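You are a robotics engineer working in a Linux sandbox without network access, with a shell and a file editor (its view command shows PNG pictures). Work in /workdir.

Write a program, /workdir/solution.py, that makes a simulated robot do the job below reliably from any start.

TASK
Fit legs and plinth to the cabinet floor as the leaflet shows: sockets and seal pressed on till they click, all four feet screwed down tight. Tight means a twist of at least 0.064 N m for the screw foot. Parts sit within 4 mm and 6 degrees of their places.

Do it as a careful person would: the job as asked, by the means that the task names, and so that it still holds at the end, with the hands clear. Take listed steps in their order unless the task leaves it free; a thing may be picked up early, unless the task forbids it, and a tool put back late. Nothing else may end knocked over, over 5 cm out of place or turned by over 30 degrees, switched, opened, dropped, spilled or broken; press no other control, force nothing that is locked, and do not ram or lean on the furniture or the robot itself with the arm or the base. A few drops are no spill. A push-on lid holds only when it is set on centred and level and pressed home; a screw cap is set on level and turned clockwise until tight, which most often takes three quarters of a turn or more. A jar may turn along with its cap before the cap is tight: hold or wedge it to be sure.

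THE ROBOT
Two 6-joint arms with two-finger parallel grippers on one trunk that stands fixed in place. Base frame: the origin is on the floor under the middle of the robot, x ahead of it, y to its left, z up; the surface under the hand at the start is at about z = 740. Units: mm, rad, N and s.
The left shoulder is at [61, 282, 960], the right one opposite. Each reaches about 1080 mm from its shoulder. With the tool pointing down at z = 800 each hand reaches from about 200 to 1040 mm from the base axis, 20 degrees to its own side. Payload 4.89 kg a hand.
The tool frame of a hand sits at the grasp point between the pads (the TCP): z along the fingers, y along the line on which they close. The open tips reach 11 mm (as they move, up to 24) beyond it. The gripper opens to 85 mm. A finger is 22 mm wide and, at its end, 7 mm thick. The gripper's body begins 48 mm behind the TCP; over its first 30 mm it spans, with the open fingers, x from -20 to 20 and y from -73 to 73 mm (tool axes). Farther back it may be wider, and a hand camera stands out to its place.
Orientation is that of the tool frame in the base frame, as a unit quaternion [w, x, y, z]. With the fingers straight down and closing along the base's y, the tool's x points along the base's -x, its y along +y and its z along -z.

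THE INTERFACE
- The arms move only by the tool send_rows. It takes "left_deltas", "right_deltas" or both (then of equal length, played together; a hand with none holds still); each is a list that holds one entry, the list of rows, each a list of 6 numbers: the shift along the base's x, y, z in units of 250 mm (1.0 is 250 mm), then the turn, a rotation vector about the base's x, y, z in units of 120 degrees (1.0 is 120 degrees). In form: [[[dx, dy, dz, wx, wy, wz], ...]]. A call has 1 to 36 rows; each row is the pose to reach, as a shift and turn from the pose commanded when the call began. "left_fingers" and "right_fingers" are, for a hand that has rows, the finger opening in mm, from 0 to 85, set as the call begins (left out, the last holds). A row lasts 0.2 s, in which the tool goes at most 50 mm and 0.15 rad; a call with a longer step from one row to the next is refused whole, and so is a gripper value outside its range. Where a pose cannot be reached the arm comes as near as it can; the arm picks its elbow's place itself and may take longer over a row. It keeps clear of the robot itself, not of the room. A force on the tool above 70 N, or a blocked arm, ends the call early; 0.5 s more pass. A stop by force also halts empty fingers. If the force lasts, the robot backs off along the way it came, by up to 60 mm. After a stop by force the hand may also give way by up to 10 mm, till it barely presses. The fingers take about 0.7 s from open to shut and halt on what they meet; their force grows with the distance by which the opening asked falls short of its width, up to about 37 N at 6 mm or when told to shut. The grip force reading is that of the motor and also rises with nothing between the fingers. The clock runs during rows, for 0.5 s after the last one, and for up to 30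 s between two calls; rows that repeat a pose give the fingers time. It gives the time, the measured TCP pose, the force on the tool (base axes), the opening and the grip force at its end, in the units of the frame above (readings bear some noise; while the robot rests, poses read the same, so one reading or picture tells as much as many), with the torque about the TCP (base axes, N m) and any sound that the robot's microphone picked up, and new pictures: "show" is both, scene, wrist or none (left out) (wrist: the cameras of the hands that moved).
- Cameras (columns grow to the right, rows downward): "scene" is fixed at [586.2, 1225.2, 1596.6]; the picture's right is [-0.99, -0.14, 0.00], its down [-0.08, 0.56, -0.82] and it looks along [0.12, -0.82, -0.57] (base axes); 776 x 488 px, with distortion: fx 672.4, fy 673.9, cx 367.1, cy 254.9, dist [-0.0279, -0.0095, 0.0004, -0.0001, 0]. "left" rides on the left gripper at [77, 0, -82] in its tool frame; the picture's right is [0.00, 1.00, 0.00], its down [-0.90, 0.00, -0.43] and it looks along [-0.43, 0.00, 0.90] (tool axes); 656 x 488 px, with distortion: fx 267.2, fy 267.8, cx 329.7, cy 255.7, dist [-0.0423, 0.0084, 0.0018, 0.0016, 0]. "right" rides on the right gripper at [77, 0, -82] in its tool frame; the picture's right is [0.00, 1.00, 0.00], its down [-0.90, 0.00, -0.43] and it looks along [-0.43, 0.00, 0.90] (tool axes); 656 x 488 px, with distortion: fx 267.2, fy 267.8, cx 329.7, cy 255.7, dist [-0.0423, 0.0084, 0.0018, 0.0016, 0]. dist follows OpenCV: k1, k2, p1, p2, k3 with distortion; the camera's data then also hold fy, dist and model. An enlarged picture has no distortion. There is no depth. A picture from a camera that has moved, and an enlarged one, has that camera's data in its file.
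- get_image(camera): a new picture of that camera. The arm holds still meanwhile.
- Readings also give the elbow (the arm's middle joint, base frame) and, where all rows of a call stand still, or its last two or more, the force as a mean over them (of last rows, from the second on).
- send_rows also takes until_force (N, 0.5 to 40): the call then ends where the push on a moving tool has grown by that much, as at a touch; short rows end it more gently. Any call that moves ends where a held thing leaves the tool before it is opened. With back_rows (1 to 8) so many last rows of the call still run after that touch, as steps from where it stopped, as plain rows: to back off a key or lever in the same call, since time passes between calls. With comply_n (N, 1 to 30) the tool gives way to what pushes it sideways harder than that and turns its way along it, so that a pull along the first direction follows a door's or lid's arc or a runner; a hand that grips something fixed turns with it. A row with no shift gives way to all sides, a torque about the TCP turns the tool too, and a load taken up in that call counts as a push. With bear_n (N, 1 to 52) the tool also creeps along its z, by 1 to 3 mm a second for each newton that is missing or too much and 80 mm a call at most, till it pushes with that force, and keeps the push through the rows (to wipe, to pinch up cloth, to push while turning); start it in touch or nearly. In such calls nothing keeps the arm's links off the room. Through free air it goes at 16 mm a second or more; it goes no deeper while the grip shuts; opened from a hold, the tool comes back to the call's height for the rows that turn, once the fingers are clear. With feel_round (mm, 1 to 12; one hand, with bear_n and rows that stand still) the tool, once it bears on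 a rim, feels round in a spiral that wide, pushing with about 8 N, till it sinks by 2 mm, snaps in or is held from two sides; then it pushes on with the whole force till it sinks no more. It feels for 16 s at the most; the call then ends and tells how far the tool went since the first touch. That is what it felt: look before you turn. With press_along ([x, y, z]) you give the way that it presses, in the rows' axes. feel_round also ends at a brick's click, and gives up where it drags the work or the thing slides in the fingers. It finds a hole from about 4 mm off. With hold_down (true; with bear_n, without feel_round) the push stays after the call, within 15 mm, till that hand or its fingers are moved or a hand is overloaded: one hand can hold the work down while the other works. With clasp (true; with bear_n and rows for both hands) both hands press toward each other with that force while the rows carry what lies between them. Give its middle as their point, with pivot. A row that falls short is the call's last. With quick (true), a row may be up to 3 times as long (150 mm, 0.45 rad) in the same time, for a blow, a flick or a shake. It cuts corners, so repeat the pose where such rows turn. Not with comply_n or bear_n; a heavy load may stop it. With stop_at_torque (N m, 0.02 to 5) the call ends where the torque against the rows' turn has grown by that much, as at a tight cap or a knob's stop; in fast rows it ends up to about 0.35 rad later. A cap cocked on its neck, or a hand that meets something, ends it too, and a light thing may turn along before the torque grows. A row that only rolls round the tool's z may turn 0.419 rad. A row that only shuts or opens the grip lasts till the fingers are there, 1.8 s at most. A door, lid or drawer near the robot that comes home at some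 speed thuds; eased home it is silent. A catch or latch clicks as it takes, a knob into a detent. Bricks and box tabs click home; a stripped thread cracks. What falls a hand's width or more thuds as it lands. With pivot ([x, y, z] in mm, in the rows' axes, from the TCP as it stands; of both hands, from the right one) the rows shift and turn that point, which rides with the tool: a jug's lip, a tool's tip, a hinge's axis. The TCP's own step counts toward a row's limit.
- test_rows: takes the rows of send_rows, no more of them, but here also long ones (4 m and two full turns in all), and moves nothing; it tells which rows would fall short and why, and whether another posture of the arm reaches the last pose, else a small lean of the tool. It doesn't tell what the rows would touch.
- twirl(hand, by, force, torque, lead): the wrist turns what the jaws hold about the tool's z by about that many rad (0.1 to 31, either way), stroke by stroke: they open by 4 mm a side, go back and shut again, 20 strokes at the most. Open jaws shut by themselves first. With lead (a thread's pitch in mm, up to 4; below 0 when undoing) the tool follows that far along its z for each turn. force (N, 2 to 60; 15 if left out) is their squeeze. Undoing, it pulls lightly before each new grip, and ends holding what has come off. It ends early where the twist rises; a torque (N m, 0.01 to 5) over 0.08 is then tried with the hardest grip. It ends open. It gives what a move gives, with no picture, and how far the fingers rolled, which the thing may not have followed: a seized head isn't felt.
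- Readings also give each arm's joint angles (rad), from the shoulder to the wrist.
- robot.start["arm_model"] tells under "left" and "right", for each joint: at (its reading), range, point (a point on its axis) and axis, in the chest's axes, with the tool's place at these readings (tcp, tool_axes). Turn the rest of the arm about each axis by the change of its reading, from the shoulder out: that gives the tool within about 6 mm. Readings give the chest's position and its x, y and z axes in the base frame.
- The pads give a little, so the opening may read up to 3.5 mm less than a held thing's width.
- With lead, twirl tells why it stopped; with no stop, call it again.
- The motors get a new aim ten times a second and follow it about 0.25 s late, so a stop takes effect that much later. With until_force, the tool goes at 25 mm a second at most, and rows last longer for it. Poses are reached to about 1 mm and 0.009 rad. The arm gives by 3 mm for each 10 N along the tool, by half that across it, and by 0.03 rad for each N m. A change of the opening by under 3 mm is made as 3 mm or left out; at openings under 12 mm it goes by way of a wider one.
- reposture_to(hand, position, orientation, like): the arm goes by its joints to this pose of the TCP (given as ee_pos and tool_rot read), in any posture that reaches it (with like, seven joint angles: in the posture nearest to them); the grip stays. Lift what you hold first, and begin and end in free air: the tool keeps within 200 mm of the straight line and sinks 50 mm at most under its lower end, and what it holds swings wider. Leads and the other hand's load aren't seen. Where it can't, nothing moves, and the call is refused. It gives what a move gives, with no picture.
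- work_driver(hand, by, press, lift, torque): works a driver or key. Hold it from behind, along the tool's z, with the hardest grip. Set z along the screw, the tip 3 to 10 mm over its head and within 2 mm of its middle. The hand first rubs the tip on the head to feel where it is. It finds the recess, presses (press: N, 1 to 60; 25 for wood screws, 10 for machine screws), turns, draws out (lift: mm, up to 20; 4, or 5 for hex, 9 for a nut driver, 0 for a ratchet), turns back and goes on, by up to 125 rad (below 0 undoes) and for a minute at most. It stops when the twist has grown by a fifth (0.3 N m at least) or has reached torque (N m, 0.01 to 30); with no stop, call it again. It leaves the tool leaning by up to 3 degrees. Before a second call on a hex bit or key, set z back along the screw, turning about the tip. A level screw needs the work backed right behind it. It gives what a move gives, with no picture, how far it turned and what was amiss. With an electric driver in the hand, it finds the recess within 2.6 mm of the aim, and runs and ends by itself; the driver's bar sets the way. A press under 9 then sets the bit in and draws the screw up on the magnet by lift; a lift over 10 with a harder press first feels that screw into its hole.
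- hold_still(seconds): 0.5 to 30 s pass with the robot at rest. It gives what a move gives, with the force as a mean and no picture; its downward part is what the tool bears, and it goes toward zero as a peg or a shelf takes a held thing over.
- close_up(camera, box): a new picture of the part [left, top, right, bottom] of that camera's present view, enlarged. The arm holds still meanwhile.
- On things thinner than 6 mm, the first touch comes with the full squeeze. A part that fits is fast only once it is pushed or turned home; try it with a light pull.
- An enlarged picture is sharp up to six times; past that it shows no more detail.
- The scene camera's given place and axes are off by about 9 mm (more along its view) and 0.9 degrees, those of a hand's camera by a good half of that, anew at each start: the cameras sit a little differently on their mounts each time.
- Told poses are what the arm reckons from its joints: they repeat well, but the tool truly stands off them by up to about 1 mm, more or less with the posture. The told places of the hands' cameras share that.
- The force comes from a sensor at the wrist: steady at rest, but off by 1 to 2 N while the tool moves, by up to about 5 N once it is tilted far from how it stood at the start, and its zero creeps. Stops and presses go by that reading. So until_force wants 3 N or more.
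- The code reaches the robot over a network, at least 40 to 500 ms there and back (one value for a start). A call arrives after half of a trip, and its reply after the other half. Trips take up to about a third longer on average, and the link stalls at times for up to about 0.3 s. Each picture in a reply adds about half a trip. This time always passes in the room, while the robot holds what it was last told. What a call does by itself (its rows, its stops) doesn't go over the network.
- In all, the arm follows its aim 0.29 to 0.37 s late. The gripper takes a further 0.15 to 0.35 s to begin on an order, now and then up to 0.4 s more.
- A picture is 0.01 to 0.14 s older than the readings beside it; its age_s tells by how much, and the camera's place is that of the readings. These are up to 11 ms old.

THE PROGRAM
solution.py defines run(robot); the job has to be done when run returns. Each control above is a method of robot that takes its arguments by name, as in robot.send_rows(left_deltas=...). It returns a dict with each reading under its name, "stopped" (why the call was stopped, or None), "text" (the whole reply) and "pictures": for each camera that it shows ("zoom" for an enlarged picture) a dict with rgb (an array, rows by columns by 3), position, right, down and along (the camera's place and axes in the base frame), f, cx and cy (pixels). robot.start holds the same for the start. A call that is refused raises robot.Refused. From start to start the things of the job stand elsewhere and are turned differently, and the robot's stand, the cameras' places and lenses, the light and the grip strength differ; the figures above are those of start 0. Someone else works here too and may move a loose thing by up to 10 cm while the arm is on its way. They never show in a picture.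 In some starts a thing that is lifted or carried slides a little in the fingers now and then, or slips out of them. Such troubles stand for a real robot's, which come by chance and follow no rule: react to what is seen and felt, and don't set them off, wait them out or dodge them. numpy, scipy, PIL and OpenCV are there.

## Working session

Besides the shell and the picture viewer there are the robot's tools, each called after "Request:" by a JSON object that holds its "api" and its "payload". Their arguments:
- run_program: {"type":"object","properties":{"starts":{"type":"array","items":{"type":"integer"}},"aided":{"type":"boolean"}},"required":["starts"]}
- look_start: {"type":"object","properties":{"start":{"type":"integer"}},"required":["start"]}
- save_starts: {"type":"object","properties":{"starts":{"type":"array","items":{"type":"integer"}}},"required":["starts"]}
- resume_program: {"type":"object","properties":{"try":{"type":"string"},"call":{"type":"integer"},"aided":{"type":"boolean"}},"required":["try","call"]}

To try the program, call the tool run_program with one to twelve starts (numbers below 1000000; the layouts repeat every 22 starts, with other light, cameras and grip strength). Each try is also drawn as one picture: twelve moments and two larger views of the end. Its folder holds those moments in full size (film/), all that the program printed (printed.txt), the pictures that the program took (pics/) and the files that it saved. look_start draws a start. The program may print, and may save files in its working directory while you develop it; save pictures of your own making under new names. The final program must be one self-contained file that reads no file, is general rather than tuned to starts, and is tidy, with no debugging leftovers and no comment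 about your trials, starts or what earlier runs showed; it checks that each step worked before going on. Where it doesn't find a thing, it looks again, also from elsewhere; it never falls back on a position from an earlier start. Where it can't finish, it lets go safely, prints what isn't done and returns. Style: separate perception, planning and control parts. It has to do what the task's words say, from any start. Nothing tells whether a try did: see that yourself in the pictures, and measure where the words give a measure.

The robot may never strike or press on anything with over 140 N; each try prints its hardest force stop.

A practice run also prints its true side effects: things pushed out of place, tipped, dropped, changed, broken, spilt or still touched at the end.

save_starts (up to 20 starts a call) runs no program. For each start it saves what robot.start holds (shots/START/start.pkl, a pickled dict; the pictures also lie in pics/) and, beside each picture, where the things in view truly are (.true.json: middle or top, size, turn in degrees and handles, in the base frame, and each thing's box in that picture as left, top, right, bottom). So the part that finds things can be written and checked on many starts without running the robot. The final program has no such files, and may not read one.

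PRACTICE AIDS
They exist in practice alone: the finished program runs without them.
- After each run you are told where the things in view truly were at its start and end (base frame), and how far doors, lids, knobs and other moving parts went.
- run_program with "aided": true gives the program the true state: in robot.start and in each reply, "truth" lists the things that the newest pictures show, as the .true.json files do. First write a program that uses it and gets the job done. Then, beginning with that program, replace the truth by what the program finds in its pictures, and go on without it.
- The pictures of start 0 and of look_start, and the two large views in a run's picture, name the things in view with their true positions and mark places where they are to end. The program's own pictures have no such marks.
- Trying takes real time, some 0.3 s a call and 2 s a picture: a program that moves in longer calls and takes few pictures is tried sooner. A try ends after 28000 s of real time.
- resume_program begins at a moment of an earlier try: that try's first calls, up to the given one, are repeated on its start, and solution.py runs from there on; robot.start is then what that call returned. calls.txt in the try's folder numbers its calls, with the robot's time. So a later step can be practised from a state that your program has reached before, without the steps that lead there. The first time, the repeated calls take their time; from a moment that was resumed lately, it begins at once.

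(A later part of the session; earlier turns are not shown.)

View /tmp/a.jpg

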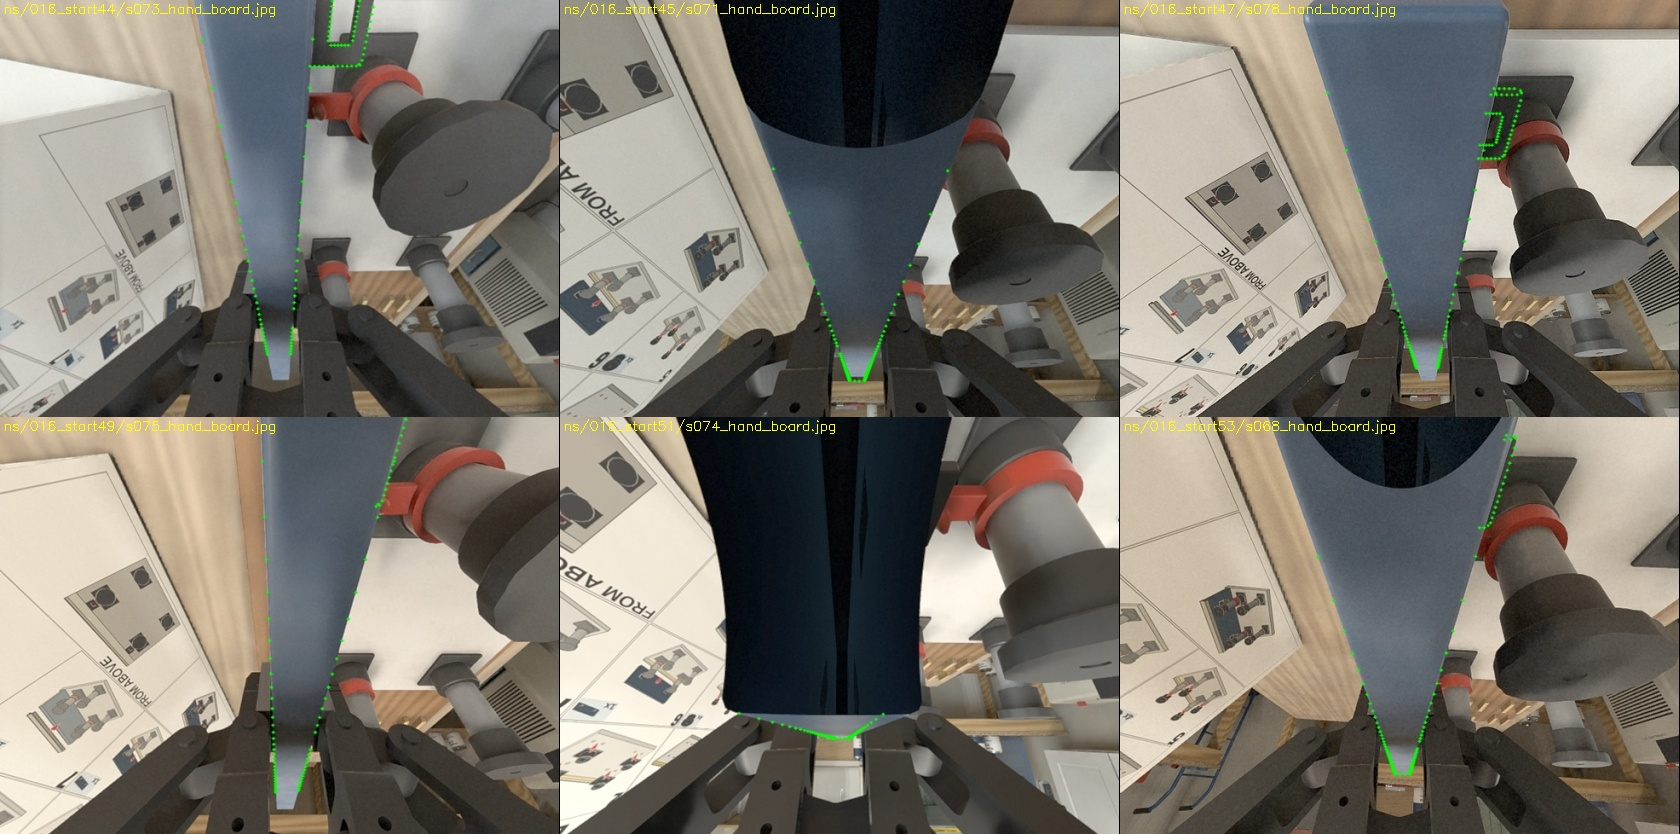

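```bash
cd /workdir && wc -l src/* && cat src/a_geometry.py
```

```text
   495 src/a_geometry.py
   629 src/b_perception.py
   413 src/c_planning.py
   164 src/d_control.py
   494 src/e_job.py
  2195 total
"""Fit the legs and the plinth to a cabinet floor, in the order of the leaflet.

The file has five parts: geometry (shapes of the kit and of the robot), perception (finding
things in pictures), planning (grasps, regrasps and paths), control (moving the arms) and the
job itself. Lengths are in mm, and a pose is a 4 x 4 matrix.
"""
import functools
import heapq
import itertools
from dataclasses import dataclass

import cv2
import numpy as np
from scipy import ndimage, optimize
from scipy.spatial.transform import Rotation

# ======================================================================================
# Geometry
# ======================================================================================

inv = np.linalg.inv
norm = np.linalg.norm
UP = np.array([0.0, 0.0, 1.0])


def shift(x=0.0, y=0.0, z=0.0):
    pose = np.eye(4)
    pose[:3, 3] = x, y, z
    return pose


def spin(rotvec):
    pose = np.eye(4)
    pose[:3, :3] = Rotation.from_rotvec(rotvec).as_matrix()
    return pose


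def turn(axis, degrees):
    return spin(np.radians(degrees) * np.eye(3)["xyz".index(axis)])


def apply(pose, points):
    """Points (M, 3) carried by one pose, or by each of a stack of poses."""
    return points @ np.swapaxes(pose[..., :3, :3], -1, -2) + pose[..., None, :3, 3]


def nudge(pose, twist, about):
    """The pose shifted by twist[:3] and turned by twist[3:] about a point."""
    return shift(*(about + twist[:3])) @ spin(twist[3:]) @ shift(*-about) @ pose


def turn_between(a, b):
    """Rotation vector, in base axes, that takes the axes of pose a to those of pose b."""
    return Rotation.from_matrix(b[:3, :3] @ a[:3, :3].T).as_rotvec()


def blend(a, b, share):
    pose = spin(share * turn_between(a, b)) @ a
    pose[:3, 3] = a[:3, 3] + share * (b[:3, 3] - a[:3, 3])
    return pose


def heading(pose):
    return np.degrees(np.arctan2(pose[1, 0], pose[0, 0]))


def lean(pose):
    return np.degrees(np.arccos(np.clip(pose[..., 2, 2], -1, 1)))


def grid(*axes):
    return np.stack(np.meshgrid(*axes, indexing="ij"), -1).reshape(-1, len(axes))


def spaced(low, high, step):
    return np.linspace(low, high, int(np.ceil(abs(high - low) / step)) + 1)


def circle(radius, step):
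    angles = spaced(0, 2 * np.pi, min(step / radius, 0.8))[:-1]
    return np.c_[np.cos(angles), np.sin(angles), np.zeros(len(angles))]


class Solids:
    """A set of boxes and round rods, each with a frame of its own."""

    def __init__(self, frames=(), halves=(), rounds=()):
        self.frames = np.reshape(frames, (-1, 4, 4)).astype(float)
        self.halves = np.reshape(halves, (-1, 3)).astype(float)
        self.rounds = np.array(rounds, bool)

    def __add__(self, other):
        return Solids(np.concatenate([self.frames, other.frames]),
                      np.concatenate([self.halves, other.halves]),
                      np.concatenate([self.rounds, other.rounds]))

    def __iter__(self):
        return zip(self.frames, self.halves, self.rounds)

    def moved(self, pose):
        return Solids(pose @ self.frames, self.halves, self.rounds)

    def grown(self, by):
        return Solids(self.frames, np.maximum(self.halves + by, 0.01), self.rounds)

    def local(self, points):
        return (points - self.frames[:, None, :3, 3]) @ self.frames[:, :3, :3]

    def distances(self, points):
        """Signed distance of each point (columns) from each solid (rows)."""
        p = np.abs(self.local(points))
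        p[self.rounds, :, 0] = np.hypot(p[self.rounds, :, 0], p[self.rounds, :, 1])
        p[self.rounds, :, 1] = -1e6
        p -= self.halves[:, None]
        return norm(np.maximum(p, 0), axis=2) + np.minimum(p.max(2), 0)

    def distance(self, points):
        return self.distances(points).min(0, initial=1e3)

    def only(self, keep):
        return Solids(self.frames[keep], self.halves[keep], self.rounds[keep])

    def near(self, point, reach):
        return self.only(self.distances(point[None])[:, 0] < reach)

    def hide(self, points, eye):
        """Which of the points these solids hide from the eye."""
        start = self.local(points)
        way = self.local(eye[None]) - start
        way[np.abs(way) < 1e-9] = 1e-9
        a, b = (-self.halves[:, None] - start) / way, (self.halves[:, None] - start) / way
        enter, leave = np.minimum(a, b), np.maximum(a, b)
        s, w = start[self.rounds, :, :2], way[self.rounds, :, :2]
        square = (w * w).sum(2)
        middle = -(s * w).sum(2) / square
        chord = middle ** 2 - ((s * s).sum(2) - self.halves[self.rounds, :1] ** 2) / square
        chord = np.sign(chord) * np.sqrt(np.abs(chord))
        enter[self.rounds, :, :2] = (middle - chord)[..., None]
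        leave[self.rounds, :, :2] = (middle + chord)[..., None]
        return (np.maximum(enter.max(2), 0) < np.minimum(leave.min(2), 1)).any(0)

    def corners(self):
        """For each solid, points whose convex hull it is."""
        for frame, half, is_round in self:
            if is_round:
                ring = circle(1, 0.4)
                unit = np.r_[ring + UP, ring - UP]
            else:
                unit = grid((-1, 1), (-1, 1), (-1, 1))
            yield apply(frame, unit * half)

    def skin(self, step):
        """Points spread over the outer surface."""
        found = []
        for frame, half, is_round in self:
            if is_round:
                ring = circle(half[0], step) * half[0]
                points = np.concatenate([ring + UP * z for z in spaced(-half[2], half[2], step)]
                                        + [np.array([UP, -UP]) * half[2]])
            else:
                points = grid(*(spaced(-h, h, step) for h in half))
                points = points[(np.abs(points) > half - 1e-6).any(1)]
            found.append(apply(frame, points))
        points = np.concatenate(found)
        return points[self.distance(points) > -0.5]


def box(x0, x1, y0, y1, z0, z1):
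    low, high = np.array([x0, y0, z0]), np.array([x1, y1, z1])
    return Solids(shift(*(low + high) / 2), np.abs(high - low) / 2, [False])


def rod(radius, z0, z1, x=0.0, y=0.0):
    return Solids(shift(x, y, (z0 + z1) / 2), [radius, radius, (z1 - z0) / 2], [True])


def rod_between(a, b, radius):
    way = (b - a) / norm(b - a)
    frame = shift(*a)
    frame[:3, :3] = Rotation.align_vectors(way, UP)[0].as_matrix()
    return rod(radius, 0, norm(b - a)).moved(frame)


def joined(solids):
    return sum(solids, Solids())


def line_edge(a, b, step=3.0):
    """Edge samples are rows of a point and the direction of the edge there."""
    a, b = np.array(a, float), np.array(b, float)
    count = max(2, int(norm(b - a) / step))
    points = a + np.outer((np.arange(count) + 1) / (count + 1), b - a)
    return np.c_[points, np.tile((b - a) / norm(b - a), (count, 1))]


def round_edge(radius, z, x=0.0, y=0.0, step=3.0):
    ring = circle(radius, step)
    return np.c_[ring * radius + (x, y, z), np.cross(UP, ring)]


def square_edge(x0, x1, y0, y1, z, step=3.0):
    ends = [(x0, y0, z), (x1, y0, z), (x1, y1, z), (x0, y1, z)]
    return np.concatenate([line_edge(ends[i - 1], ends[i], step) for i in range(4)])


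def box_edges(x0, x1, y0, y1, z0, z1, step=3.0):
    posts = [line_edge((x, y, z0), (x, y, z1), step) for x in (x0, x1) for y in (y0, y1)]
    return np.concatenate(posts + [square_edge(x0, x1, y0, y1, z, step) for z in (z0, z1)])


class Shape:
    """What a kind of thing looks like and what room it takes, in its own frame."""

    def __init__(self, name, tone, solids, edges, barrels=(), folds=1, bore=None, lookalikes=()):
        self.name, self.tone, self.solids = name, tone, solids
        self.edges = np.concatenate(edges)
        self.barrels = barrels        # (x, y, radius, z0, z1) of round walls seen in outline
        self.folds = folds            # turns about z that look the same; 0 if it is round
        self.bore = bore or Solids()  # room inside the solids that is in fact empty
        corners = np.concatenate(list(solids.corners()))
        self.middle = (corners.min(0) + corners.max(0)) / 2
        self.radius = norm(corners - self.middle, axis=1).max()
        self.skin = solids.skin(max(7.0, self.radius / 12))
        self.round = folds not in (1, 2)
        self.lookalikes = [shift(*self.middle) @ twist @ shift(*-self.middle)
                           for twist in lookalikes]

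    def centre(self, pose):
        return apply(pose, self.middle[None])[..., 0, :]

    def differs(self, a, b):
        """How far two poses lie apart, in mm and degrees; the roll of a round thing is ignored."""
        if self.round:
            angle = lean(inv(a) @ b)
        else:
            angle = min(np.degrees(norm(turn_between(a @ twin, b))) for twin in self.twins())
        return norm(self.centre(a) - self.centre(b)), angle

    def twins(self):
        """The turns of the frame that leave the thing as it is."""
        count = self.folds or 12
        return np.array([turn("z", 360 * i / count) for i in range(count)])

    def outline(self, eye):
        """All edge samples for an eye at this place, hidden ones included."""
        found = [self.edges]
        for x, y, radius, z0, z1 in self.barrels:
            away = np.hypot(eye[0] - x, eye[1] - y)
            if away > 1.2 * radius:
                toward, spread = np.arctan2(eye[1] - y, eye[0] - x), np.arccos(radius / away)
                for angle in (toward - spread, toward + spread):
                    at = x + radius * np.cos(angle), y + radius * np.sin(angle)
                    found.append(line_edge((*at, z0), (*at, z1), 2.0))
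        return np.concatenate(found)


# The origin of a part is on its axis at its lower face, and z points up as the part is fitted.
SOCKET = Shape(
    "leg socket", "grey",
    box(-33, 33, -25, 25, 0, 5) + rod(22, 5, 29) + rod(21, 29, 30)
    + rod(4.7, -10, 0, x=-20) + rod(4.7, -10, 0, x=20),
    [box_edges(-32.7, 32.7, -24.7, 24.7, 0.3, 4.7), round_edge(21, 30),
     square_edge(-11.35, 11.35, -11.35, 11.35, 30, 1.5)],
    barrels=[(0, 0, 22, 5, 29)], folds=2,
    lookalikes=[turn("z", roll) for roll in range(30, 180, 30)])
TUBE = Shape(
    "leg tube", "grey", box(-11, 11, -11, 11, 0, 24) + rod(16, 24, 98) + rod(14, 98, 100),
    [box_edges(-10.8, 10.8, -10.8, 10.8, 0.2, 24, 1.5), round_edge(16, 24), round_edge(14, 100)],
    barrels=[(0, 0, 16, 24, 78), (0, 0, 15.7, 78, 98)], folds=4,
    lookalikes=[turn("y", end) @ turn("z", roll) for end in (0, 180) for roll in range(0, 90, 18)]
    + [shift(z=-20), shift(z=20)])
CLIP = Shape(
    "plinth clip", "red",
    rod(21, 0, 14) + box(20, 47, -6.5, 6.5, 0, 8) + rod(4, 8, 19, x=40) + rod(1.5, 19, 24, x=40),
    [round_edge(radius, z) for radius in (16.5, 21) for z in (0, 14)]
    + [round_edge(1.5, 24, x=40), box_edges(20, 46.8, -6.3, 6.3, 0.2, 7.8, 2.0)],
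    barrels=[(0, 0, 21, 0, 14), (40, 0, 4, 8, 19)], bore=rod(16.5, -20, 34),
    lookalikes=[shift(z=-10) @ turn("x", 180)])
FOOT = Shape(
    "screw foot", "grey", rod(20, 0, 24) + rod(26.8, 24, 34),
    [round_edge(20, 0), round_edge(26.8, 24), round_edge(26.8, 34)],
    barrels=[(0, 0, 20, 0, 24), (0, 0, 26.8, 24, 34)], folds=0, lookalikes=[turn("x", 180)])
BOARD = Shape(
    "plinth board", "blue",
    box(-150, 150, -8, 8, 0, 115)
    + joined(box(x - 13.5, x + 13.5, 8, 36, 40, 45) + box(x - 13.5, x + 13.5, 8, 11, 45, 64)
             for x in (-100, 100)),
    [box_edges(-149.8, 149.8, -7.8, 7.8, 0.2, 114.8, 6.0)]
    + [edge for x in (-100, 100)
       for edge in (box_edges(x - 13.5, x + 13.5, 11, 36, 40, 45, 2.0),
                    square_edge(x - 6.75, x + 6.75, 21.25, 30.75, 45, 1.5),
                    box_edges(x - 13.5, x + 13.5, 8, 11, 45, 64))],
    lookalikes=[shift(y=-28) @ turn("z", 180), turn("y", 180), shift(y=-28) @ turn("x", 180)])
SEAL = Shape(
    "plinth seal", "white",
    box(-150, 150, -11.5, 11.5, 11, 14)
    + joined(box(-150, 150, 8.5 * side, 11.5 * side, 0, 11) for side in (-1, 1)),
    [square_edge(-149.8, 149.8, -11.3, 11.3, 13.8, 4.0)]
    + [line_edge((-150, y, 0), (150, y, 0), 4.0) for y in (-11.3, -8.6, 8.6, 11.3)]
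    + [line_edge((x, y, 0), (x, y, 11), 2.0)
       for x in (-150, 150) for y in (-11.3, -8.6, 8.6, 11.3)],
    folds=2, lookalikes=[turn("x", roll) for roll in (90, 180, 270)])

# The floor's origin is the middle of its upper face, with x toward the yellow stripe.
LEGS = [(x, y) for x in (45, -85) for y in (-100, 100)]
HOLES = np.array([(x, y + side, 0.0) for x, y in LEGS for side in (-20, 20)])
STRIPE = (103.5, 118.5)
FLOOR = Shape(
    "cabinet floor", "white", box(-130, 130, -150, 150, -18, 0),
    [square_edge(-130, 130, -150, 150, 0, 10.0)]
    + [line_edge((x, -150, 0), (x, 150, 0), 12.0) for x in STRIPE]
    + [round_edge(5, 0, x, y) for x, y, _ in HOLES])
LEAFLET = Shape(
    "leaflet", "white", box(0, 297, -210, 210, -130, 0).moved(turn("y", -60)),
    [np.c_[apply(turn("y", -60), e[:, :3]), apply(turn("y", -60), e[:, 3:])]
     for e in [square_edge(0, 297, -210, 210, 0, 10.0)]])

# What stands fixed around the floor, in the floor's frame.
BENCH_Z, TRAY_Z = -30.0, -18.0
BENCH = box(-205, 495, -600, 600, -90, BENCH_Z)
TRAY = box(-165, 165, -445, 445, BENCH_Z, TRAY_Z)
FIXTURES = (
    joined(box(x - 4, x + 4, y - 28, y + 28, TRAY_Z, -6)
           for x in (-141, -109, -56, -24) for y in (300, 400))
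    + joined(box(30, 150, *span, TRAY_Z, 5) for span in ((289, 303), (327, 383), (407, 421)))
    + joined(box(*span, 289, 421, TRAY_Z, 5) for span in ((30, 42), (66, 114), (138, 150)))
    + joined(box(x * 100, x * 141, y * 151, y * 161, TRAY_Z, -7)
             + box(x * 131, x * 141, y * 118, y * 161, TRAY_Z, -7)
             for x in (-1, 1) for y in (-1, 1))
    + joined(box(x - 10, x + 10, y - 5, y + 5, TRAY_Z, 12)
             for x in (-125, 125) for y in (-432, -404))
    + joined(box(x - 10, x + 10, -361, -349, TRAY_Z, 0) for x in (-100, 100)))

# Where each part belongs, in the floor's frame.
SEATS = {
    SOCKET: [shift(x, y, 0) @ turn("z", 90) for x, y in LEGS],
    TUBE: [shift(x, y, 8) for x, y in LEGS],
    CLIP: [shift(x, y, 30) for x, y in LEGS[:2]],
    FOOT: [shift(x, y, 86) for x, y in LEGS],
    BOARD: [shift(111, 0, 0) @ turn("z", 90)],
    SEAL: [shift(111, 0, 104) @ turn("z", 90)],
}


@dataclass
class Joint:
    """How a kind of part goes onto what carries it, its host."""
    entry: float    # height over its seat at which it meets the host
    zone: Solids    # where it does so; the host's edges in there are the marks to aim by
    push: float     # N
    wiggle: float   # degrees by which it is turned to and fro if it catches
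    slant: float    # degrees of slant of the hand that begin to matter
    releases: list  # where it may be let go, relative to its seat, each with a cost
    snaps: bool = False


def rocked(degrees, y, z):
    return shift(0, y, z) @ turn("x", degrees) @ shift(0, -y, -z)


JOINTS = {
    SOCKET: Joint(10, rod(30, -1, 1), 50, 4, 20, [(shift(), 0)], snaps=True),
    TUBE: Joint(22, rod(25, 21, 23), 10, 7, 35, [(shift(), 0)]),
    CLIP: Joint(78, rod(20, 77, 79), 8, 3, 30, [(shift(z=z), z / 7) for z in (0, 7, 14)]),
    FOOT: Joint(22, rod(20, 21, 23), 6, 7, 25, [(shift(z=9), 0)]),
    BOARD: Joint(14, rod(9, 37, 56, -100, 26) + rod(9, 37, 56, 100, 26), 8, 1.2, 50,
                 [(shift(), 0), (rocked(-4, 26, 42), 3)]),
    SEAL: Joint(11, box(-150, 150, -9, 9, 10, 12), 50, 0.7, 40, [(shift(), 0)], snaps=True),
}

FINGERS_DOWN = turn("y", 180)
WIDE_OPEN = 85.0


def finger_reach(gap):
    """How far the finger tips reach beyond the TCP; the linkage swings them out as they shut."""
    return 24 - 57.15 * (0.995 - np.sqrt(1 - (gap / 114.3 - 0.1) ** 2))


def slanted_link(y0, z0, y1, z1, half_width, half_thickness):
    length = np.hypot(y1 - y0, z1 - z0)
    link = box(-half_width, half_width, -half_thickness, half_thickness, -5, length + 5)
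    return link.moved(shift(0, y0, z0) @ spin([np.arctan2(y0 - y1, z1 - z0), 0, 0]))


@functools.lru_cache(maxsize=None)
def finger_solids(gap):
    """Both fingers with their links, in the tool's frame."""
    tip, pad = finger_reach(gap), gap / 2
    elbow = np.interp(gap, (16, 50, 85), (58, 66, 64)), np.interp(gap, (16, 85), (-68, -86))
    finger = (box(-11, 11, pad, pad + 7, tip - 38, tip)
              + box(-11, 11, pad + 7, pad + 13, tip - 42, tip - 6)
              + box(-14, 14, pad + 2, pad + 33, tip - 57, tip - 40)
              + slanted_link(13, -77, pad + 8, tip - 45, 20, 6)
              + slanted_link(*elbow, pad + 27, tip - 52, 12, 7))
    return finger + finger.moved(turn("z", 180))


PALM = box(-20, 20, -42, 42, -103, -62) + box(-20, 20, -20, 20, -62, -46)
HAND_BODY = (rod(39, -195, -103) + box(-56, -30, -16, 16, -120, -82)
             + box(-14, 14, -14, 14, -28, 0).moved(shift(77, 0, -82) @ turn("y", -25.5))
             + box(38, 75, -8, 8, -127, -100))


@functools.lru_cache(maxsize=None)
def hand_solids(gap):
    return finger_solids(gap) + PALM + HAND_BODY


@functools.lru_cache(maxsize=None)
def hand_skin(gap):
    """Points on the hand, close together at the finger tips."""
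    fingers = finger_solids(gap)
    fine = fingers.skin(7.5)
    coarse = (fingers + PALM + HAND_BODY).skin(20.0)
    return np.r_[fine[fine[:, 2] > finger_reach(gap) - 24], coarse]


class Kinematics:
    """Closed-form kinematics of one arm, with the elbow up and the wrist as at the start."""

    FREE = [0, 1, 3, 4, 5, 6]

    def __init__(self, start, side):
        model = start["arm_model"][side]
        points = np.array(model["point"])[self.FREE]
        axes = np.array(model["axis"])[self.FREE]
        self.sign = 1.0 if side == "left" else -1.0
        self.base = points[0] + start["chest position"]
        self.limits = np.array(model["range"])[self.FREE]
        across = axes[1] / norm(axes[1])
        steps = np.diff(points, axis=0)
        self.upper, self.fore = norm(np.cross(steps[1:3], across), axis=1)
        self.offset = (points[4] - points[0]) @ across
        self.link = abs(steps[4] @ axes[4])
        self.tool = abs((np.array(model["tcp"]) - points[4]) @ axes[5])

    def solve(self, poses):
        """Joint angles for a stack of poses, and the room (mm) that is left to the arm's reach.

        The room is negative where a pose is out of reach or beyond a joint's range.
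        """
        wrist = poses[..., :3, 3] - self.tool * poses[..., :3, 2] - self.base
        radius = np.maximum(np.hypot(wrist[..., 0], wrist[..., 1]), abs(self.offset) + 1)
        head = np.arctan2(wrist[..., 1], wrist[..., 0]) - np.arcsin(self.offset / radius)
        cos, sin = np.cos(head)[..., None], np.sin(head)[..., None]
        ahead = cos * poses[..., 0, :3] + sin * poses[..., 1, :3]
        aside = cos * poses[..., 1, :3] - sin * poses[..., 0, :3]
        axes = np.stack([ahead, aside, poses[..., 2, :3]], -2)
        x, z = axes[..., 0], axes[..., 2]
        bend = np.arccos(np.clip(-self.sign * z[..., 1], -1, 1))
        pitch = np.arctan2(-z[..., 0], -z[..., 2])
        back = np.stack([-np.cos(pitch), 0 * pitch, np.sin(pitch)], -1)
        roll = np.arctan2((x * np.cross(z, back)).sum(-1), (x * back).sum(-1))
        out = np.sqrt(radius ** 2 - self.offset ** 2) + self.link * back[..., 0]
        high = wrist[..., 2] + self.link * back[..., 2]
        span = np.hypot(out, high)
        elbow = np.arccos(np.clip((span ** 2 - self.upper ** 2 - self.fore ** 2)
                                  / (2 * self.upper * self.fore), -1, 1))
        shoulder = np.arctan2(out, high) - np.arctan2(self.fore * np.sin(elbow),
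                                                      self.upper + self.fore * np.cos(elbow))
        joints = np.stack([-self.sign * head, shoulder, elbow, shoulder + elbow - pitch, bend,
                           -self.sign * roll], -1)
        spare = np.minimum(joints - self.limits[:, 0], self.limits[:, 1] - joints)
        allowed = ((np.delete(spare, 2, -1).min(-1) > 0.1) & (np.sin(bend) > 0.3)
                   & (joints[..., 3] > 0.45) & (elbow < 2.5))
        return joints, np.where(allowed, self.upper + self.fore - 0.3 - span, -1e3)

    def chain(self, joints):
        """The tool's pose, and the corners of the arm from the shoulder to the wrist."""
        q = joints
        frame = shift(*self.base) @ spin([0, 0, -self.sign * q[0]])
        frame = frame @ spin([0, q[1], 0])
        corners = [(frame @ (0, self.offset, 0, 1))[:3]]
        frame = frame @ shift(z=self.upper)
        corners += [(frame @ (0, self.offset, 0, 1))[:3], frame[:3, 3]]
        frame = frame @ spin([0, q[2], 0]) @ shift(z=self.fore)
        corners.append(frame[:3, 3])
        frame = frame @ shift(y=self.offset) @ spin([0, -q[3], 0])
        corners.append(frame[:3, 3])
        frame = frame @ shift(x=self.link) @ spin([self.sign * (q[4] - np.pi / 2), 0, 0])
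        corners.append(frame[:3, 3])
        tool = frame @ FINGERS_DOWN @ spin([0, 0, -self.sign * q[5]]) @ shift(z=self.tool)
        corners.append((tool @ (0, 0, -195, 1))[:3])
        return tool, np.array(corners)

    def balls(self, joints):
        """Centres and radii of balls that hold the arm, the hand apart."""
        _, corners = self.chain(joints)
        centres, radii = [], []
        for a, b, count, radius in zip(corners, corners[1:], (6, 3, 8, 3, 3, 2),
                                       (70, 70, 58, 56, 56, 56)):
            centres.append(np.linspace(a, b, count))
            radii += [radius] * count
        return np.concatenate(centres), np.array(radii, float)
```

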